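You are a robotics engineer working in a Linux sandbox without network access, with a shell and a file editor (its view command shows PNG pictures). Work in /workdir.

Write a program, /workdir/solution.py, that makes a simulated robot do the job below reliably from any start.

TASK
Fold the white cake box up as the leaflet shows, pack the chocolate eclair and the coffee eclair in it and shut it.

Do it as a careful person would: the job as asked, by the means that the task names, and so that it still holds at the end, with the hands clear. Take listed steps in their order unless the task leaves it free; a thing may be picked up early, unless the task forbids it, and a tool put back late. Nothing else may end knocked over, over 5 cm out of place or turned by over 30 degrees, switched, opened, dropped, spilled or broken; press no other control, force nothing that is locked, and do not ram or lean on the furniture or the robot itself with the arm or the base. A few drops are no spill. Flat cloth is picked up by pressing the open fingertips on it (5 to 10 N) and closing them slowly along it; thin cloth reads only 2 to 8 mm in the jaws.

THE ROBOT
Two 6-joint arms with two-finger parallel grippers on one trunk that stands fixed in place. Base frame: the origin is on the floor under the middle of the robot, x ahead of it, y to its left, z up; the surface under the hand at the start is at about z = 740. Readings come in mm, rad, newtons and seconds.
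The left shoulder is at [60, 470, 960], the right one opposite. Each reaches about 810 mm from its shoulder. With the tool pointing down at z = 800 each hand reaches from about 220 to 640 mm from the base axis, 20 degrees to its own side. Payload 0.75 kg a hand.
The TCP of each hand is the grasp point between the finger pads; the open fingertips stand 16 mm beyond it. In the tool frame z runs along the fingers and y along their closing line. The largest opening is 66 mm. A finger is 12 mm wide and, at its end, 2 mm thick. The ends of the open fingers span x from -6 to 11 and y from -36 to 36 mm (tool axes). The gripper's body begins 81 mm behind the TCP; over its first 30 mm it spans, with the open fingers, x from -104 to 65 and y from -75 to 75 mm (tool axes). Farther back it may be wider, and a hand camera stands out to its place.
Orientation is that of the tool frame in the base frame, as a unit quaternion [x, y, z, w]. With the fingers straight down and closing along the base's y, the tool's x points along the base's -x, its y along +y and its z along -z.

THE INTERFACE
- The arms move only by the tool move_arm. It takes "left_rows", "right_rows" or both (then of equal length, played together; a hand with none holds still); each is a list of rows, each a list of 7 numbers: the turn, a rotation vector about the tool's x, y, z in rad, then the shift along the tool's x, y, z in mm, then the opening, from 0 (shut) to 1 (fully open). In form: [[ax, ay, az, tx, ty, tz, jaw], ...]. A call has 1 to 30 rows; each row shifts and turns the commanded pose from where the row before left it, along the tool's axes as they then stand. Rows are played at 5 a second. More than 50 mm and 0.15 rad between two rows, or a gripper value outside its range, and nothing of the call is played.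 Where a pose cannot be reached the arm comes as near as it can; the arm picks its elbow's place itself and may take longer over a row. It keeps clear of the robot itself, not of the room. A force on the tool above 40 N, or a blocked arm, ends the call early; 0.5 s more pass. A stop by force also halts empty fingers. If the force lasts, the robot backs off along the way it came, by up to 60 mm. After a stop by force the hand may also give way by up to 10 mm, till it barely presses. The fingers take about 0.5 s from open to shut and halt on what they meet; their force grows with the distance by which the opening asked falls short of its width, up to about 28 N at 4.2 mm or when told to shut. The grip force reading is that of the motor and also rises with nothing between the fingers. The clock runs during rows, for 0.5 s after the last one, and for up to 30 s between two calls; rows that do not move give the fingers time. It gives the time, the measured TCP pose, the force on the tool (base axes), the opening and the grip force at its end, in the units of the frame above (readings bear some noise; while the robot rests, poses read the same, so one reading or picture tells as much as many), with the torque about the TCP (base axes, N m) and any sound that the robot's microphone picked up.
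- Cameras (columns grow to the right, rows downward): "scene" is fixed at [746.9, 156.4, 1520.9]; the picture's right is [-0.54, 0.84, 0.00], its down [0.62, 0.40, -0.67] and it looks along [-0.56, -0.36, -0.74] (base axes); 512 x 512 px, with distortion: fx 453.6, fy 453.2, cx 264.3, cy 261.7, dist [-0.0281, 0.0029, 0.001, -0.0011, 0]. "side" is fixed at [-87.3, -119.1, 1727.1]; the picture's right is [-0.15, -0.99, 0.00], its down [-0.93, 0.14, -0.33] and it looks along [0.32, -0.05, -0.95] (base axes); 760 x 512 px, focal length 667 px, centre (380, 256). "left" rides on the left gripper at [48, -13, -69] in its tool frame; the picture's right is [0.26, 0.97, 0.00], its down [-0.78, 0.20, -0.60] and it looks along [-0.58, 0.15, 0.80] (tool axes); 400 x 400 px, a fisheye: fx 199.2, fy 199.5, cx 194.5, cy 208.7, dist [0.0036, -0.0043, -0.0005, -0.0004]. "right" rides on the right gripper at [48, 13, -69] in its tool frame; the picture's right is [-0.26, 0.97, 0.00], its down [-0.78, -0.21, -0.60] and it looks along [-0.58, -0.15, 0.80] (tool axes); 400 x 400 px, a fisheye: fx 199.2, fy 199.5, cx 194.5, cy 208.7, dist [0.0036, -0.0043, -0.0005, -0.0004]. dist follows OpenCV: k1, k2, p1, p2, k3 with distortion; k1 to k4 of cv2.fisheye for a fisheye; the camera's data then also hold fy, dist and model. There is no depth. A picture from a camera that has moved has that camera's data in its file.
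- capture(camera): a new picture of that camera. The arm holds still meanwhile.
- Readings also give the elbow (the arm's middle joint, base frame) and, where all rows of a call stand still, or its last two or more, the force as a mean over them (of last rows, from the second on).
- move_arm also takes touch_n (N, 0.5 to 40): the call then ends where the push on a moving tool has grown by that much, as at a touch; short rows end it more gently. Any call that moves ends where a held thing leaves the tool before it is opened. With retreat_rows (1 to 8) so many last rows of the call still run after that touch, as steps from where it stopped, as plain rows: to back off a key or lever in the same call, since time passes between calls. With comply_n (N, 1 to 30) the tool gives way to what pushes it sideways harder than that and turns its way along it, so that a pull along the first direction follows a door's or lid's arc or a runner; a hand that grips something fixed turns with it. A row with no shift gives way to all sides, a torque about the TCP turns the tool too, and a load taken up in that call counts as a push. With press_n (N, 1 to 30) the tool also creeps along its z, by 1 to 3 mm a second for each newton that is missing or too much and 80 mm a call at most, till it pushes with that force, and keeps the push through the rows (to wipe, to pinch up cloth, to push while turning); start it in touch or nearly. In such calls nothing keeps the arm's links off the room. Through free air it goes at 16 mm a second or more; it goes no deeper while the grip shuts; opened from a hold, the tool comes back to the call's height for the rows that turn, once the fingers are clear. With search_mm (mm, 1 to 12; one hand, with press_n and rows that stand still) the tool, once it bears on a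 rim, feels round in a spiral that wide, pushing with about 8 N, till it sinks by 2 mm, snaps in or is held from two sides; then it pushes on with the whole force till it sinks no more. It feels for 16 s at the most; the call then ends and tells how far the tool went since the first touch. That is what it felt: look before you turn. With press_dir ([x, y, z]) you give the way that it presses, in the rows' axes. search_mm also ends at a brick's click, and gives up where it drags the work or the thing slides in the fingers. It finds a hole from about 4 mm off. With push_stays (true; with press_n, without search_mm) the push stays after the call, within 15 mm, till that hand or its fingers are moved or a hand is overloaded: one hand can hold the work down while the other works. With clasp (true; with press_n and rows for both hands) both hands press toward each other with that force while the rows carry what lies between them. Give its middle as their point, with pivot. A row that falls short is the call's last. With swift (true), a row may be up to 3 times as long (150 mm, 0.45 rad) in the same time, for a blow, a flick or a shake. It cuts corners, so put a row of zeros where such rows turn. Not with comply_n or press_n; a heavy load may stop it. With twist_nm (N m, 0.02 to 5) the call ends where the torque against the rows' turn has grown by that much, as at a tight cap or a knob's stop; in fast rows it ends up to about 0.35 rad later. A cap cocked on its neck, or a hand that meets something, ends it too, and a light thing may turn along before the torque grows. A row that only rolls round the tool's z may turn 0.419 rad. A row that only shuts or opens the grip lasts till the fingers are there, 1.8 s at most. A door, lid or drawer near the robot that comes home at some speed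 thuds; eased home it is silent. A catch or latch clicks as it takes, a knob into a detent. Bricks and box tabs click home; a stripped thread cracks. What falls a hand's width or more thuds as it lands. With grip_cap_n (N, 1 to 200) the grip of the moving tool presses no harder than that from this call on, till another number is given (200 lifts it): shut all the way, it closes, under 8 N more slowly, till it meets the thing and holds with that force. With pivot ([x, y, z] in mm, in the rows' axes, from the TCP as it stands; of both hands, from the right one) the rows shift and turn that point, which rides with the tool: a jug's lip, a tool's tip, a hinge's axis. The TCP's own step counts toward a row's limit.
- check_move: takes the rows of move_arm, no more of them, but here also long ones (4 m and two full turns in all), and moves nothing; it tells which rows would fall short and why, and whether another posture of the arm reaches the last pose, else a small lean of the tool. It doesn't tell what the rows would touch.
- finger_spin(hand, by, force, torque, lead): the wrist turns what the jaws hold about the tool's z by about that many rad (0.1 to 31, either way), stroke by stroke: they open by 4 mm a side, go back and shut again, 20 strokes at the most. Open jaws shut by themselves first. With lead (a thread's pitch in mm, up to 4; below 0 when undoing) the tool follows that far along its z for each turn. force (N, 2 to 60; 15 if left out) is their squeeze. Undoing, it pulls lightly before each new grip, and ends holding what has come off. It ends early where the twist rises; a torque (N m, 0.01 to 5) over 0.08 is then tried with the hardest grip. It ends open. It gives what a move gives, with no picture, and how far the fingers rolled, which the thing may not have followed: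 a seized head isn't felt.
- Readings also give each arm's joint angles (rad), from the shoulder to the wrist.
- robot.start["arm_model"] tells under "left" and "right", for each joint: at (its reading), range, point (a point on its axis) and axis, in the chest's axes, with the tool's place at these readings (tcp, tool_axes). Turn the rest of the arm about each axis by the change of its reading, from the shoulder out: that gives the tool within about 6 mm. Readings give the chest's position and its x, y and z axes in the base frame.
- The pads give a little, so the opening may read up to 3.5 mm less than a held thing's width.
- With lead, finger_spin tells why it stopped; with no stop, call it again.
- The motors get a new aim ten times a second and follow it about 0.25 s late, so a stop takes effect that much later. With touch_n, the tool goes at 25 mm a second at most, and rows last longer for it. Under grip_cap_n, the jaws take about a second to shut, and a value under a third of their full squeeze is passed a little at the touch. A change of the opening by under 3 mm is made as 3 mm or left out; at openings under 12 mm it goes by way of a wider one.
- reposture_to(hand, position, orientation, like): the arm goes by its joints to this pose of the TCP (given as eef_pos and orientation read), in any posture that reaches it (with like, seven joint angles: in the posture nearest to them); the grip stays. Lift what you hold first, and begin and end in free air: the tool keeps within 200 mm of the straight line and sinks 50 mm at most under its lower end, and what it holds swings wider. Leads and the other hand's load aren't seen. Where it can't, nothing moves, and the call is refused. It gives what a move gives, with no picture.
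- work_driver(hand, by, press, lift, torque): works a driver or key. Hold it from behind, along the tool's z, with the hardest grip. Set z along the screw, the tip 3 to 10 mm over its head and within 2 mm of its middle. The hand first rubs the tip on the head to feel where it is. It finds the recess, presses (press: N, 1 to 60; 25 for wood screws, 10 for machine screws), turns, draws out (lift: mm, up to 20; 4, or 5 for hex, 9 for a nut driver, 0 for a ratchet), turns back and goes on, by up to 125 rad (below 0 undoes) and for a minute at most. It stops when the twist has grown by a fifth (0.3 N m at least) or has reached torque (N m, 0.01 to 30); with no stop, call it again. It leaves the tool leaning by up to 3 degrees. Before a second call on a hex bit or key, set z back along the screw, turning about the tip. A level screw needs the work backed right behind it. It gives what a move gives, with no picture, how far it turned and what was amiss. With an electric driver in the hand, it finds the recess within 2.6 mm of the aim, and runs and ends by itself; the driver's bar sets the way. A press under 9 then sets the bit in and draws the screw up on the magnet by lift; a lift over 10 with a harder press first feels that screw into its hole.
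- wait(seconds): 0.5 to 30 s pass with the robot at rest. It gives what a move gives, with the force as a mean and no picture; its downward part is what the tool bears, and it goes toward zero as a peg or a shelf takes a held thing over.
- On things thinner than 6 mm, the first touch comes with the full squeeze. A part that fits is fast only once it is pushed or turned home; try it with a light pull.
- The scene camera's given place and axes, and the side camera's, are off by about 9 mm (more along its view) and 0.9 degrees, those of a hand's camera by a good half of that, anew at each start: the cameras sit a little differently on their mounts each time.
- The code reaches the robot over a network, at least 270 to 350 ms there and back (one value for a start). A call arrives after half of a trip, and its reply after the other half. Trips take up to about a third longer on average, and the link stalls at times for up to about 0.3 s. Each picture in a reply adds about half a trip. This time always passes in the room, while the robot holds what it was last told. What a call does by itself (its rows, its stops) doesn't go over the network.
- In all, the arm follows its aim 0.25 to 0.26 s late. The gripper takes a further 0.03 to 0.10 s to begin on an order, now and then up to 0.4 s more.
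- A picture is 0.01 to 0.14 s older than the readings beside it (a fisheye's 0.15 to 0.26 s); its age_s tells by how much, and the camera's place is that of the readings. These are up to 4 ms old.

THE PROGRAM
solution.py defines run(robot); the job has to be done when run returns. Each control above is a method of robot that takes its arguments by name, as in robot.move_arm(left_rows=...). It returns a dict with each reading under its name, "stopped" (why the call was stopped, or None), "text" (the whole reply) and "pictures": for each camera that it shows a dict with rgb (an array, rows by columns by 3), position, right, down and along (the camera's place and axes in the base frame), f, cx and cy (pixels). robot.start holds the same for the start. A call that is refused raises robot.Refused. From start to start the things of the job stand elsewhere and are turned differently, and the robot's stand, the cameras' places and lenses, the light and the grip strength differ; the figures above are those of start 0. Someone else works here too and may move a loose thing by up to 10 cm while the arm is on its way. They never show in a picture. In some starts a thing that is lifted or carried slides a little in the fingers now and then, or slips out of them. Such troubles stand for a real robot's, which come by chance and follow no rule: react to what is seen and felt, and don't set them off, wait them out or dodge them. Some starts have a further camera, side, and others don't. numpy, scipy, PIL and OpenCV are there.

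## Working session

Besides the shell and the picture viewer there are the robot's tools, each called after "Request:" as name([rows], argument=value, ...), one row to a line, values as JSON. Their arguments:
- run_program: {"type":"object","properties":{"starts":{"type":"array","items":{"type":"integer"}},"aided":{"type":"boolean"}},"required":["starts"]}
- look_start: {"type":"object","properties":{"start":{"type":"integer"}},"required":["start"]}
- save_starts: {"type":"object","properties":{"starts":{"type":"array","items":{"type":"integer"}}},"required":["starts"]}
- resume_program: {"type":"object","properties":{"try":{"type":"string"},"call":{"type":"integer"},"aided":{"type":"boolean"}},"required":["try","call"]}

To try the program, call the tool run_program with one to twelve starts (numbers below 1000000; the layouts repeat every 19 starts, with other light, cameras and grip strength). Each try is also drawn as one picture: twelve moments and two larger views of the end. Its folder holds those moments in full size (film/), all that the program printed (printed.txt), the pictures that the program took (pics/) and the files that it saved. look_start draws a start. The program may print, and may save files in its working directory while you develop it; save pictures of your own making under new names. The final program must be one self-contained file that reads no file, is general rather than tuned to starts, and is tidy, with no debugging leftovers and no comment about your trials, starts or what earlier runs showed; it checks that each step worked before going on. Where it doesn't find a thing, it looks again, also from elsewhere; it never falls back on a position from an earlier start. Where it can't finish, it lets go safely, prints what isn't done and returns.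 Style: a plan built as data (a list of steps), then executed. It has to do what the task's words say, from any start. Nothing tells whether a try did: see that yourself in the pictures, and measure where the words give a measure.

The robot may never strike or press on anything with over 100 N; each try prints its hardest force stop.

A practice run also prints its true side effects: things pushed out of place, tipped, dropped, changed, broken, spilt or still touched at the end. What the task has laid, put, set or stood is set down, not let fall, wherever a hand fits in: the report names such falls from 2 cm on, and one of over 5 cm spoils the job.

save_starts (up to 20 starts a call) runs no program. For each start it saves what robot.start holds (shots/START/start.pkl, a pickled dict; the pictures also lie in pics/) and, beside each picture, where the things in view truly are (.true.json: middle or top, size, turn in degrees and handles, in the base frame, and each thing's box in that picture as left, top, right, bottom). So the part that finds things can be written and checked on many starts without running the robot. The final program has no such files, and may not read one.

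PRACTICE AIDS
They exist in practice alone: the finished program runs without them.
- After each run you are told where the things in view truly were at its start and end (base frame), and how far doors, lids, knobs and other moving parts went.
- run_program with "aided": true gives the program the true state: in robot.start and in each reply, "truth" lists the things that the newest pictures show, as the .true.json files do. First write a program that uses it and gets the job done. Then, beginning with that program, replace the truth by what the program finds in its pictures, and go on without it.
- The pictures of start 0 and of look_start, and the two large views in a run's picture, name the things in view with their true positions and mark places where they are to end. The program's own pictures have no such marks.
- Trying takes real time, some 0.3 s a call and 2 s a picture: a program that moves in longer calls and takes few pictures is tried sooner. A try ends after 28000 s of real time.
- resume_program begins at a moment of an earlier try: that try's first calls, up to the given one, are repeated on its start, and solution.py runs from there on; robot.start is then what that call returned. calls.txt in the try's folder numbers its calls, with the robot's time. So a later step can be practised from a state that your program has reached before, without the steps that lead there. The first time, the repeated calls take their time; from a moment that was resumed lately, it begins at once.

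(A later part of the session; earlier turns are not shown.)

```bash
cd /workdir; wc -l dev/*.py; nproc; free -g
```

```text
    21 dev/cal.py
    81 dev/calib.py
    39 dev/cam.py
    13 dev/ed.py
   299 dev/job.py
   117 dev/kin.py
    50 dev/lg.py
    13 dev/maps.py
    15 dev/mk.py
   114 dev/model.py
    19 dev/mont.py
   501 dev/ops.py
   116 dev/plan.py
   252 dev/rig.py
   292 dev/see.py
   102 dev/shim.py
    16 dev/st.py
    10 dev/tr.py
    76 dev/util.py
  2146 total
2
               total        used        free      shared  buff/cache   available
Mem:               3           0           3           0           0           3
Swap:              0           0           0
```

```bash
cd /workdir/dev; cat ops.py
```

```text
# ---------------------------------------------------------------- standing a wall up with one hand


class Wall:
    """A wall that the right hand folds up alone, one finger on the floor inside it and one outside.

    Its frame lies on the crease, with x outward. bend is how far the hand tilts with the wall in its jaws."""

    def __init__(self, name, u, v, heading, height, yaw, bend):
        self.name, self.height, self.yaw, self.bend = name, height, yaw, bend
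        self.frame = pose(turn_z(heading), [u, v, 0])

    def astride(self, tilt, gap, inset, z=BOARD, jaws=None):
        """The inner finger stands inset before the crease, and the outer one gap from it, tilt degrees up."""
        T = self.frame @ by_finger(down(self.yaw, (tilt, 0)), (-inset, 0, z), np.sign(self.yaw), gap)
        return T, gap if jaws is None else jaws

    def gripped(self, tilt, radius, gap=0):
        """The wall is in the jaws, radius from the crease, and leans inward by tilt."""
        return self.frame @ pose(rot(-Y * np.radians(tilt)), Z * BOARD / 2) @ pose(down(self.yaw), Z * radius), gap

    def squeezed(self, angle, squeeze=2.0):
        """The inner finger stands well inside, and the outer one bends the wall over to the angle."""
        c, s = np.cos(np.radians(angle)), np.sin(np.radians(angle))
        x, z = 46 + 31 * c + 1.5 * s, 31 * s - 1.5 * c - 1.5
        return self.astride(np.degrees(np.arctan2(z, x)), np.hypot(x, z), 46, jaws=np.hypot(x, z) - squeeze)

    def lookout(self):
        return self.astride(0, 60, 20)[0]

    def poses(self):
        goals = [self.astride(-3, min(SPAN, self.height + 17), 11), self.astride(20, 50, 4), self.astride(42, 45, 3),
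                 self.gripped(0, 12), self.gripped(self.bend, 18)]
        return [("right", T) for T, _ in goals]


def land(bench, wall, tilt, gap, inset, push, z=BOARD):
    bench.move("right", wall.astride(tilt, gap, inset, 60), rest=0)
    bench.move("right", wall.astride(tilt, gap, inset, z + 9), step=14)
    bench.settle("right")
    bench.move("right", wall.astride(tilt, gap, inset, z), step=3, rest=0)
    bench.bear("right", -push * Z, rest=3)


def let_wall_go(bench, wall, tilt, gap, inset):
    here = bench.where("right")
    bench.bear("right", 0 * Z)
    bench.move("right", here, here, wall.astride(tilt, gap, inset, 5), wall.astride(0, gap, inset, 25), rest=0)


def lift_edge(bench, wall, angle, attempt):
    """Slides the outer finger up to the flat wall's edge, squeezes, pulls and tilts, which starts the crease."""
    wide = min(SPAN, wall.height + 17)
    inset, jaws = wide - wall.height, wall.height + 4
    tilt = (-2.1, -2.9, -1.3)[attempt % 3] + 0.6 * min(angle, 3)
    top = 37 if wall.name == "top" else 29
    bench.box.expect(wall.name, 14, 10)
    land(bench, wall, -6, wide, inset - 7, 4, 0.105 * wide)
    bench.move("right", wall.astride(-6, wide, inset + 3, 0.105 * wide), step=2)
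    bench.move("right", wall.astride(tilt, wide, inset + 3), turn=0.03, rest=0)
    bench.bear("right", -21 * Z - 4 * wall.frame[:3, 0], rest=3)
    bench.bear("right", -21 * Z - 9 * wall.frame[:3, 0])
    bench.move("right", wall.astride(tilt, wide - 3, inset + 1, jaws=jaws), rest=4, grip_cap_n=13)
    bench.move("right", wall.astride(19, wide - 5, inset, jaws=jaws), turn=0.05, rest=2)
    bench.move("right", wall.astride(top, wide - 6, inset + 2, jaws=jaws), turn=0.03, rest=18)
    let_wall_go(bench, wall, top, wide, inset + 2)


def lift_further(bench, wall, angle):
    """With the inner finger in the crease, swings the wall higher by its edge."""
    gap = 4 + wall.height * np.cos(np.radians(angle)) + (1.5 - 0.087 * wall.height) * np.sin(np.radians(angle))
    wide = min(SPAN, gap + 12)
    bench.box.expect(wall.name, angle + 12, 12)
    land(bench, wall, 0, wide, 4, 14)
    bench.move("right", wall.astride(0, gap, 4, jaws=gap - 9), rest=5, grip_cap_n=12)
    gap = bench.arms["right"].width - 2.5
    bench.move("right", wall.astride(42, gap, 3, jaws=gap - 9), turn=0.05, rest=28)
    let_wall_go(bench, wall, 42, wide, 3)


def bend_in_jaws(bench, wall, angle):
    """Shuts the jaws on the half-raised wall and holds it beyond upright, since card springs back."""
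    gap = wall.height * np.cos(np.radians(min(angle, 80))) + 14
    bench.box.expect(wall.name, 0.6 * (88 + wall.bend), 14)
    bench.move("right", wall.astride(0, gap, 3, 60), rest=0)
    bench.move("right", wall.astride(0, gap, 3, 9), step=14)
    bench.move("right", wall.astride(0, 3, 3, 11, jaws=0), step=1.5, rest=3, grip_cap_n=28)
    radius = max(18.0, bench.arms["right"].tip()[2, 3] - TABLE)
    bench.bear("right", -3 * Z)
    bench.trace("right", [wall.gripped(tilt, radius) for tilt in (*np.arange(0, wall.bend, 3.5), wall.bend)], rest=2)
    bench.wait(9)
    bench.bear("right", 0 * Z)
    bench.move("right", *[wall.gripped(tilt, radius) for tilt in np.linspace(wall.bend, 0, 9)])
    bench.move("right", wall.gripped(0, radius, 30), wall.gripped(0, 70, 30), rest=0)


def bend_flat(bench, wall):
    """Lays the wall nearly flat on the panel it hangs on, so that it springs back to upright."""
    bench.box.expect(wall.name, 88, 12)
    bench.move("right", wall.astride(15, SPAN, 36, 60), rest=0)
    bench.move("right", wall.astride(15, SPAN, 36, 12), step=14)
    bench.settle("right")
    bench.move("right", wall.astride(15, SPAN, 46, 10), wall.astride(15, SPAN, 46), step=4, rest=0)
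    bench.bear("right", -22 * Z, rest=3)
    bench.move("right", wall.astride(20, 62, 46), rest=0, grip_cap_n=28)
    bench.trace("right", [wall.squeezed(angle) for angle in range(80, 169, 4)], rest=3)
    bench.wait(8)
    bench.move("right", *[wall.squeezed(angle, 0) for angle in range(168, 100, -12)], rest=0)
    here = bench.where("right")
    bench.bear("right", 0 * Z)
    bench.move("right", here, here, wall.astride(25, SPAN, 46, 8), wall.astride(15, SPAN, 46, 70), rest=0)


def raise_wall(bench, attempt, wall):
    """One stage of standing a wall up, chosen by how far up it is."""
    bench.park("left")
    bench.inspect("right", wall.lookout(), SPAN)
    angle = max(0.0, bench.box.angles[wall.name])
    if angle < 13:
        lift_edge(bench, wall, angle, attempt)
    elif angle < 39:
        lift_further(bench, wall, angle)
    elif angle > 58 and "wing" in wall.name:
        bend_flat(bench, wall)
    else:
        bend_in_jaws(bench, wall, angle)
    bench.inspect("right", wall.lookout(), SPAN)


# ---------------------------------------------------------------- the ears


class Ear:
    """An ear of a standing side wall, swung inward between the half-open fingers of one hand."""

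    def __init__(self, name, hand, lean, gap):
        self.name, self.hand, self.lean, self.gap = name, hand, lean, gap
        self.corner = np.array([1 if "far" in name else -1, 1 if "front" in name else -1, 0])

    def axes(self, angle):
        """The ear's direction from its crease, and the way it is pushed."""
        c, s = np.cos(np.radians(angle)), np.sin(np.radians(angle))
        return self.corner * [-s, c, 0], self.corner * [-c, -s, 0]

    def forked(self, angle, z=17.0, play=0.0, splay=1.8):
        along, push = self.axes(angle)
        R = down(self.corner[0] * self.corner[1] * (angle - 90), self.lean)
        point = self.corner * [81.5 + splay, 83.3, 0] + Z * z + 44 * along - (BOARD / 2 + play) * push
        return by_finger(R, point, -np.sign(R[:, 1] @ push), self.gap), self.gap

    def prodded(self, angle, z=32.0, play=0.0):
        along, push = self.axes(angle)
        return pose(down(0, (0, 18)), self.corner * [82.5, 83.3, 0] + Z * z + 40 * along - (9 + play) * push), 0

    def poses(self):
        return [(self.hand, self.forked(angle)[0]) for angle in (0, 45, 90, 132)]


def fold_ear(bench, attempt, ear):
    hand, loose = ear.hand, ear.gap / 2
    bench.inspect(hand, ear.forked(0)[0], ear.gap)
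    first = float(np.clip(bench.box.angles[ear.name], 0, 80))
    bench.box.expect(ear.name, 74, 25)
    splay = 47 * np.cos(np.radians(bench.box.angles[ear.name.split()[0] + " side"]))
    bench.move(hand, ear.forked(first, 87, loose - BOARD / 2, splay), rest=0)
    bench.move(hand, ear.forked(first, 58, loose - BOARD / 2, splay), step=14)
    bench.settle(hand)
    bench.move(hand, ear.forked(first, 40, loose - BOARD / 2, splay), ear.forked(first, 17, loose / 2), step=8)
    bench.trace(hand, [ear.forked(angle) for angle in np.arange(first, 136, 3)])
    bench.wait(8)
    bench.trace(hand, [ear.forked(angle, 17, loose * min(1, (135 - angle) / 30)) for angle in range(135, 80, -6)])
    bench.move(hand, ear.forked(81, 75, loose), step=14, rest=0)
    bench.inspect(hand, ear.forked(90)[0])


def overfold_ears(bench, attempt, ears):
    """Bends the back ears far in, so that they stand square and leave the back wall room."""
    bench.inspect("right", ears[0].prodded(70)[0], 0)
    for ear in ears:
        bench.box.expect(ear.name, 90, 6)
        bench.move("right", ear.prodded(66, 100, 5), rest=0)
        bench.move("right", ear.prodded(66, 32, 5), step=14)
        bench.trace("right", [ear.prodded(angle) for angle in range(70, 156, 5)], rest=25)
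        bench.trace("right", [ear.prodded(angle) for angle in range(150, 69, -10)])
        bench.move("right", ear.prodded(70, 100), rest=0)
    bench.inspect("right", ears[-1].prodded(70)[0])


# ---------------------------------------------------------------- the front wall


def on_inner(front, inner, gap, off=0.0):
    """The inner wall is between the left hand's jaws."""
    frame = panel_poses({"front": front, "top": inner})["inner"]
    return frame @ pose(rot(-X * np.pi / 2) @ down(0, (15, 0)), [-8, 164 + off, BOARD / 2]), gap


def lift_front(bench, attempt):
    """Lifts the front wall by the inner wall till it stays off the table, so that a finger fits under it."""
    bench.inspect("left", on_inner(0, 60, 0, 20)[0], 34)
    front, inner = max(0.0, bench.box.angles["front"]), bench.box.angles["top"]
    bench.box.expect("front", 22, 12)
    bench.box.expect("top", inner, 8)
    bench.move("left", on_inner(front, inner, 34, 55), rest=0)
    bench.move("left", on_inner(front, inner, 34), step=12)
    bench.settle("left")
    bench.move("left", on_inner(front, inner, 0), rest=3, grip_cap_n=28)
    arc = [on_inner(front + (45 - front) * t, inner + (52 - inner) * t, 0) for t in np.linspace(0, 1, 21)]
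    bench.follow("left", [bench.world(goal) for goal in arc])
    bench.wait(7)
    bench.move("left", on_inner(35, 55, 0), on_inner(26, inner, 0), step=3, rest=0)
    bench.move("left", on_inner(26, inner, 34), on_inner(26, inner, 34, 55), rest=0)
    bench.inspect("left", scoop(170, 0)[0], SPAN)


def scoop(v, z, tilt=45, gap=SPAN, lean=0):
    """The left hand, aslant, with its lower finger at a point before the front wall and the other over it."""
    return by_finger(down(0, (lean, -tilt)), (-12, v, z), 1, gap), gap


def on_front(angle):
    c, s = np.cos(np.radians(angle)), np.sin(np.radians(angle))
    return scoop(86.6 + 38 * c + 1.5 * s, max(4.5, 1.5 + 38 * s - 1.5 * c))


ROLL = [(89, 38, 45, 48, 0), (88.5, 32, 30, 42, 3), (88, 26, 18, 37, 10), (88, 19, 14, 29, 14), (88, 17, 10, 18, 18),
        (88, 17, 6, 11, 22)]
PINCH = pose(down(0, (27, 0)), [-22, 82.5, 15])


def on_roll(u, v, z, lean=(-18, 20)):
    return pose(down(-90, lean), [u, v, z]), 0


def press_roll(bench, u, v, lean, force):
    bench.move("right", on_roll(u, v, 68, lean), step=12, grip_cap_n=200)
    bench.settle("right")
    bench.move("right", on_roll(u, v, 54, lean), step=2.5, rest=0)
    bench.bear("right", -force * Z, rest=16)
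    bench.bear("right", 0 * Z, rest=3)
    bench.move("right", on_roll(u, v, 75, lean), step=12, rest=0)


def roll_front(bench, attempt):
    """Swings the front wall up, rolls the inner wall over the ears and presses its tabs into their slots."""
    bench.inspect("left", scoop(170, 0)[0], SPAN)
    front, clicks = bench.box.angles["front"], bench.clicks
    first = max(5.0, front - 14)
    v, z = 99 + 49 * np.cos(np.radians(front)), max(4.5, 38 * np.sin(np.radians(first)))
    for name, angle, doubt in (("front", 50, 20), ("top", 70, 25), ("inner", 0, 0)):
        bench.box.expect(name, angle, doubt)
    bench.move("left", scoop(v + 45, z + 45), rest=0, grip_cap_n=200)
    bench.move("left", scoop(v + 6, z + 6), step=12)
    bench.settle("left")
    bench.move("left", scoop(v, z), on_front(first), step=3)
    bench.follow("left", [bench.world(on_front(angle)) for angle in np.arange(first, 89, 3)], patience=1)
    for key in ROLL:
        bench.follow("left", bench.arms["left"].course([bench.world(scoop(*key))], 2, 0.025), patience=1)
    bench.move("left", (PINCH, 8), step=2, turn=0.03, rest=4)
    for name in ("far side", "near side", "far front ear", "near front ear", "front"):
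        bench.box.expect(name, 89, 3)
    bench.box.expect("top", 60, 1)
    bench.box.expect("inner", 120, 1)
    bench.bear("right", 0 * Z, rest=2)
    bench.holder = None
    bench.move("right", shifted(bench.where("right"), [0, -20, 70]), rest=0)
    for v in (80, 78, 82):
        bench.move("right", on_roll(60, 50, 110), rest=3)
        bench.observe("right")
        press_roll(bench, 60, v, (-18, 20), 29)
        if bench.clicks > clicks:
            break
    bench.move("right", on_roll(30, -40, HOVER), rest=0)
    bench.move("left", (bench.where("left"), 30), rest=3)
    bench.park("left")
    for name, angle, doubt in (("front", 89, 15), ("top", 82, 1), ("inner", 98, 15)):
        bench.box.expect(name, angle, doubt)
    bench.inspect("right", on_roll(0, 80, 0, (0, -4))[0], 0)
    if bench.box.angles["front"] > 80:
        press_roll(bench, 0, 80, (0, -4), 27)
        bench.box.expect("front", 89, 15)
        bench.inspect("right", on_roll(0, 80, 0, (0, -4))[0])


# ---------------------------------------------------------------- the back wall and the lid


def lid_point(back, lid, length, off):
    """A point so far along the lid from its crease, and so far off its outer face."""
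    return apply(panel_poses({"back": back, "lid": lid})["lid"], [0, -135.5 - length, -off])


def behind_lid(back, lid, length, tilt, off, gap=0):
    """The right hand's upper fingertip at a point of the lid's outer face."""
    return by_finger(down(0, (0, tilt)), lid_point(back, lid, length, off), 1, gap), gap


def lid_course(keys, gap, step):
    course = []
    for a, b in zip(np.array(keys, float), np.array(keys[1:], float)):
        distance, angle = apart(behind_lid(*a, gap)[0], behind_lid(*b, gap)[0])
        count = int(max(distance / step, angle / 0.05, 1))
        course += [behind_lid(*(a + (b - a) * k / count), gap) for k in range(1, count + 1)]
    return course


def on_flap(lift, flap, gap, off=0.0):
    """The lid's flap is between the jaws, with the lid lifted by so many degrees."""
    frame = panel_poses({"back": 0.45 * lift, "lid": 0.55 * lift, "flap": flap})["flap"]
    return frame @ pose(rot(X * np.pi / 2) @ down(), [0, -313.1 - off, BOARD / 2]), gap


def from_behind(v, z, tilt=50, gap=0):
    return pose(down(0, (0, tilt)), [0, v, z]), gap


def lift_lid(bench, attempt):
    """Lifts the lid by its flap till it stays off the table, so that a finger fits under it."""
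    flap = bench.box.angles["flap"]
    bench.inspect("right", on_flap(0, 80, 0)[0], 30)
    first = max(0.0, bench.box.angles["back"] + bench.box.angles["lid"])
    bench.box.expect("back", 11, 8)
    bench.box.expect("lid", 6, 8)
    bench.move("right", on_flap(first, flap, 30, 60), rest=0)
    bench.move("right", on_flap(first, flap, 30), step=14)
    bench.settle("right")
    bench.move("right", on_flap(first, flap, 0), rest=3, grip_cap_n=20)
    bench.trace("right", [on_flap(lift, flap, 0) for lift in np.arange(first, 49, 2.5)], rest=30)
    bench.trace("right", [on_flap(lift, flap, 0) for lift in range(45, 20, -3)])
    bench.move("right", on_flap(20, flap, 30), on_flap(20, flap, 30, 60), rest=0)
    bench.inspect("right", from_behind(-340, 0, 20)[0])


BACK_UP = [(3, 7, 128, 50, 2), (25, 25, 115, 62, 2), (45, 28, 70, 62, 2), (70, 28, 40, 60, 2), (92, 32, 30, 55, 1)]


def raise_back(bench, attempt):
    """Pushes the back wall upright from under the lid."""
    bench.inspect("right", from_behind(-340, 0, 20)[0], 0)
    bench.box.expect("back", 42, 12)
    bench.box.expect("lid", 9, 8)
    bench.move("right", from_behind(-330, 12), rest=0, grip_cap_n=200)
    bench.move("right", from_behind(-262, 12), step=10, rest=0)
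    bench.trace("right", lid_course(BACK_UP, 0, 3.5), rest=2)
    bench.wait(8)
    bench.trace("right", lid_course([BACK_UP[-1], (45, 15, 40, 58, 6)], 0, 6), rest=0)
    bench.move("right", from_behind(-300, 80), rest=0)
    bench.inspect("right", from_behind(-300, 0, 20)[0])


def on_corner(lid):
    """The right hand spans the back edge: one finger behind the upright back wall, one on the lid."""
    low, high = np.array([0, -88.3, 42]), lid_point(90, lid, 48, 0)
    _, v, z = high - low
    return pose(down(0, (0, np.degrees(np.arctan2(z, v)))), (low + high) / 2), np.hypot(v, z)


def shoehorn(v, z):
    """The left hand's fingers as a ramp for the flap, their inner corner at a point."""
    return pose(down(90, (0, -17)), [0, v + 4.6, z - 1.4]), 56


BACKSTOP = pose(down(90, (0, -35)), [0, 90, 43])


def shut_lid(bench, attempt):
    """Swings the lid over against the left hand's backing, tucks the flap in and presses the lid home."""
    bench.park("left")
    bench.inspect("right", from_behind(-300, 0, 20)[0], 64)
    bench.inspect("left", shifted(BACKSTOP, 25 * Y), 56)
    bench.move("left", (shifted(BACKSTOP, [0, 25, 40]), 56), shifted(BACKSTOP, 10 * Y), step=12)
    bench.settle("left")
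    bench.move("left", BACKSTOP, step=3)
    back, lid, flap = (bench.box.angles[name] for name in ("back", "lid", "flap"))
    length = next((l for l in range(50, 120, 5) if lid_point(back, lid, l, 18)[2] > 61), 120)
    keys = [(back, lid, length, 60, 18), (back + 3, lid, length, 60, 2), (max(70, back + 6), lid + 8, 40, 55, 2),
            (91, lid + 14, 36, 46, 1), (91, 56, 44, 38, 1), (91, 66, 50, 31, 1)]
    start, gap = behind_lid(*keys[0], 64)
    for name, angle, doubt in (("back", 60, 20), ("lid", 50, 25)):
        bench.box.expect(name, angle, doubt)
    bench.move("right", (shifted(start, [0, -300 - start[1, 3], 25]), gap), rest=0)
    bench.move("right", start, step=14)
    bench.trace("right", lid_course(keys, 64, 2.5), rest=2)
    bench.move("right", on_corner(67), step=2, turn=0.02, rest=3, grip_cap_n=200)
    bench.move("left", shifted(BACKSTOP, [0, 30, 10]), shoehorn(112, 80), step=12)
    bench.settle("left")
    bench.bear("left", -6 * Y)
    bench.move("left", shoehorn(95, 77), shoehorn(82, 68), shoehorn(69, 62), step=3, rest=2)

    def together(lids, vs, zs):
        bench.play({"left": [bench.world(shoehorn(v, z)) for v, z in zip(vs, zs)],
                    "right": [bench.world(on_corner(angle)) for angle in lids]}, rest=2)

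    together(np.linspace(67, 70, 4), [69] * 4, np.linspace(62, 55, 4))
    bench.bear("right", -10 * Z + 3 * Y)
    lids = np.linspace(70, 84, 18)
    together(lids, np.maximum(69, 69 + 1.2 * (lids - 77)), [55] * len(lids))
    bench.bear("left", 0 * Z)
    bench.move("left", shoehorn(100, 66), step=4)
    bench.bear("right", 0 * Z, rest=2)
    bench.move("right", shifted(bench.where("right"), [0, -10, 40]), step=5, rest=0)
    bench.move("right", shifted(bench.where("right"), [0, -120, 40]), rest=0)
    bench.move("left", shoehorn(170, 100), rest=0)
    for name, angle, doubt in (("back", 88, 16), ("lid", 88, 28), ("flap", 88, 3)):
        bench.box.expect(name, angle, doubt)
    for hand in HANDS:
        bench.park(hand)
    bench.wait(5)
    bench.inspect("left", pose(down(-90, (0, -20)), [0, 150, 0]))
    bench.park("left")


# ---------------------------------------------------------------- the eclairs

SLOTS = [np.array([u, -8.0, BOARD]) for u in (28, -28)]
ECLAIR_GAP = 46.0


def in_box(bench, place):
    """Whether an eclair at this place lies on the box's floor, clear of where the wings and the flap go."""
    corners = apply(inv(on_table(bench.box.place)) @ on_table(place), list(product((-14, 14), (-50, 50), [0])))
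    return bool(np.all(np.abs(corners[:, 0]) < 75) and np.all(np.abs(corners[:, 1] + 6) < 76))


def count_packed(bench):
    """Looks into the box and notes the eclairs that lie in it."""
    bench.seen_from = None
    bench.inspect("left", pose(down(-90, (0, -12)), [0, 70, 0]), SPAN)
    view, bench.packed = bench.view("left"), []
    for _ in range(2):
        place, likeness = find_eclair([view], bench.box.place, (64, 48), bench.packed)
        if likeness > 0.4 and in_box(bench, place):
            bench.packed.append(place)


def find_loose_eclair(bench):
    """Looks for an eclair outside the box: over the tray first, then farther round."""
    for offset, reach in (((0, 0), 120), ((0, -130), 130), ((0, 130), 130), ((90, 0), 130), ((0, -260), 130)):
        centre = bench.tray[:2] + offset
        above = pose(down(-60), [max(centre[0] - 20, 260), centre[1], TABLE + 150])
        bench.travel("left", above, SPAN, HOVER, rest=3)
        place, likeness = find_eclair([bench.view("left")], centre, (reach, reach), bench.packed)
        if likeness > 0.35:
            return place
    raise Blocked("no loose eclair is in sight")


def choose_grasp(bench, place):
    """The hand's pose in the eclair's frame, and the eclair's pose in the box, that suit the arm best."""
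    B = on_table(bench.box.place)
    taken = [apply(inv(B), [*packed[:2], TABLE])[0] for packed in bench.packed]
    slots = [max(SLOTS, key=lambda slot: abs(slot[0] - taken[0]))] if taken else SLOTS

    def cost(choice):
        grasp, slot = choice
        u, v, z = apply(slot @ grasp, HAND_POINTS).T
        walls = np.max([z - 54, np.min([78 - np.abs(u), 76 - v, v + 82], 0), v - 92], 0).min()
        pick = on_table(place) @ grasp
        return (bench.strain("left", pick) + bench.strain("left", B @ slot @ grasp) + lack(walls, 8)
                + lack(bench.room(apply(pick, HAND_POINTS))[0], 20) + 4 * grasp[0, 2] ** 2 + grasp[1, 2] ** 2)

    grasps = [pose(down(yaw, lean), Z * (5 + 0.3 * abs(lean[0])))
              for yaw in (90, -90) for lean in product(range(-18, 19, 6), range(-30, 31, 6))]
    return min(product(grasps, [pose(turn_z(yaw), slot) for slot in slots for yaw in (0, 180)]), key=cost)


def pack_eclair(bench, attempt):
    """Takes one eclair gently by its sides and sets it down in the box."""
    arm = bench.arms["left"]
    bench.park("right")
    place = find_loose_eclair(bench)
    for _ in range(3):
        grasp, slot = choose_grasp(bench, place)
        bench.travel("left", at_height(on_table(place) @ grasp, TABLE + 90), ECLAIR_GAP + 8, HOVER, rest=3)
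        seen, likeness = find_eclair([bench.view("left")], place, (24, 24), bench.packed)
        if likeness < 0.35:
            raise Blocked("the eclair is no longer there")
        seen[2] = place[2] + (seen[2] - place[2] + 90) % 180 - 90
        moved, place = np.linalg.norm(seen - place), seen
        if moved < 12:
            break
    on_tray = np.all(np.abs(apply(inv(on_table(bench.tray)), [*place[:2], TABLE])[:2]) < TRAY_HALF)
    pick = shifted(on_table(place) @ grasp, Z * (4 if on_tray else 0))
    bench.go("left", (shifted(pick, 35 * Z), ECLAIR_GAP + 8), step=14)
    bench.settle("left")
    bench.go("left", pick, step=6)
    bench.settle("left")
    bench.go("left", (pick, 0), rest=8, grip_cap_n=4)
    if not 18 < arm.width < 40:
        raise Blocked("the jaws missed the eclair")
    put = slot @ grasp
    bench.go("left", shifted(pick, 72 * Z), step=10, rest=0, patience=0)
    bench.travel("left", bench.world(shifted(put, 70 * Z)), height=0)
    bench.move("left", shifted(put, 20 * Z), step=10, patience=0)
    bench.settle("left")
    bench.move("left", shifted(put, 1 * Z), step=4, rest=2, patience=0)
    bench.move("left", (bench.where("left"), ECLAIR_GAP), rest=4)
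    bench.move("left", shifted(put, 70 * Z), step=10, rest=0)
    count_packed(bench)
```

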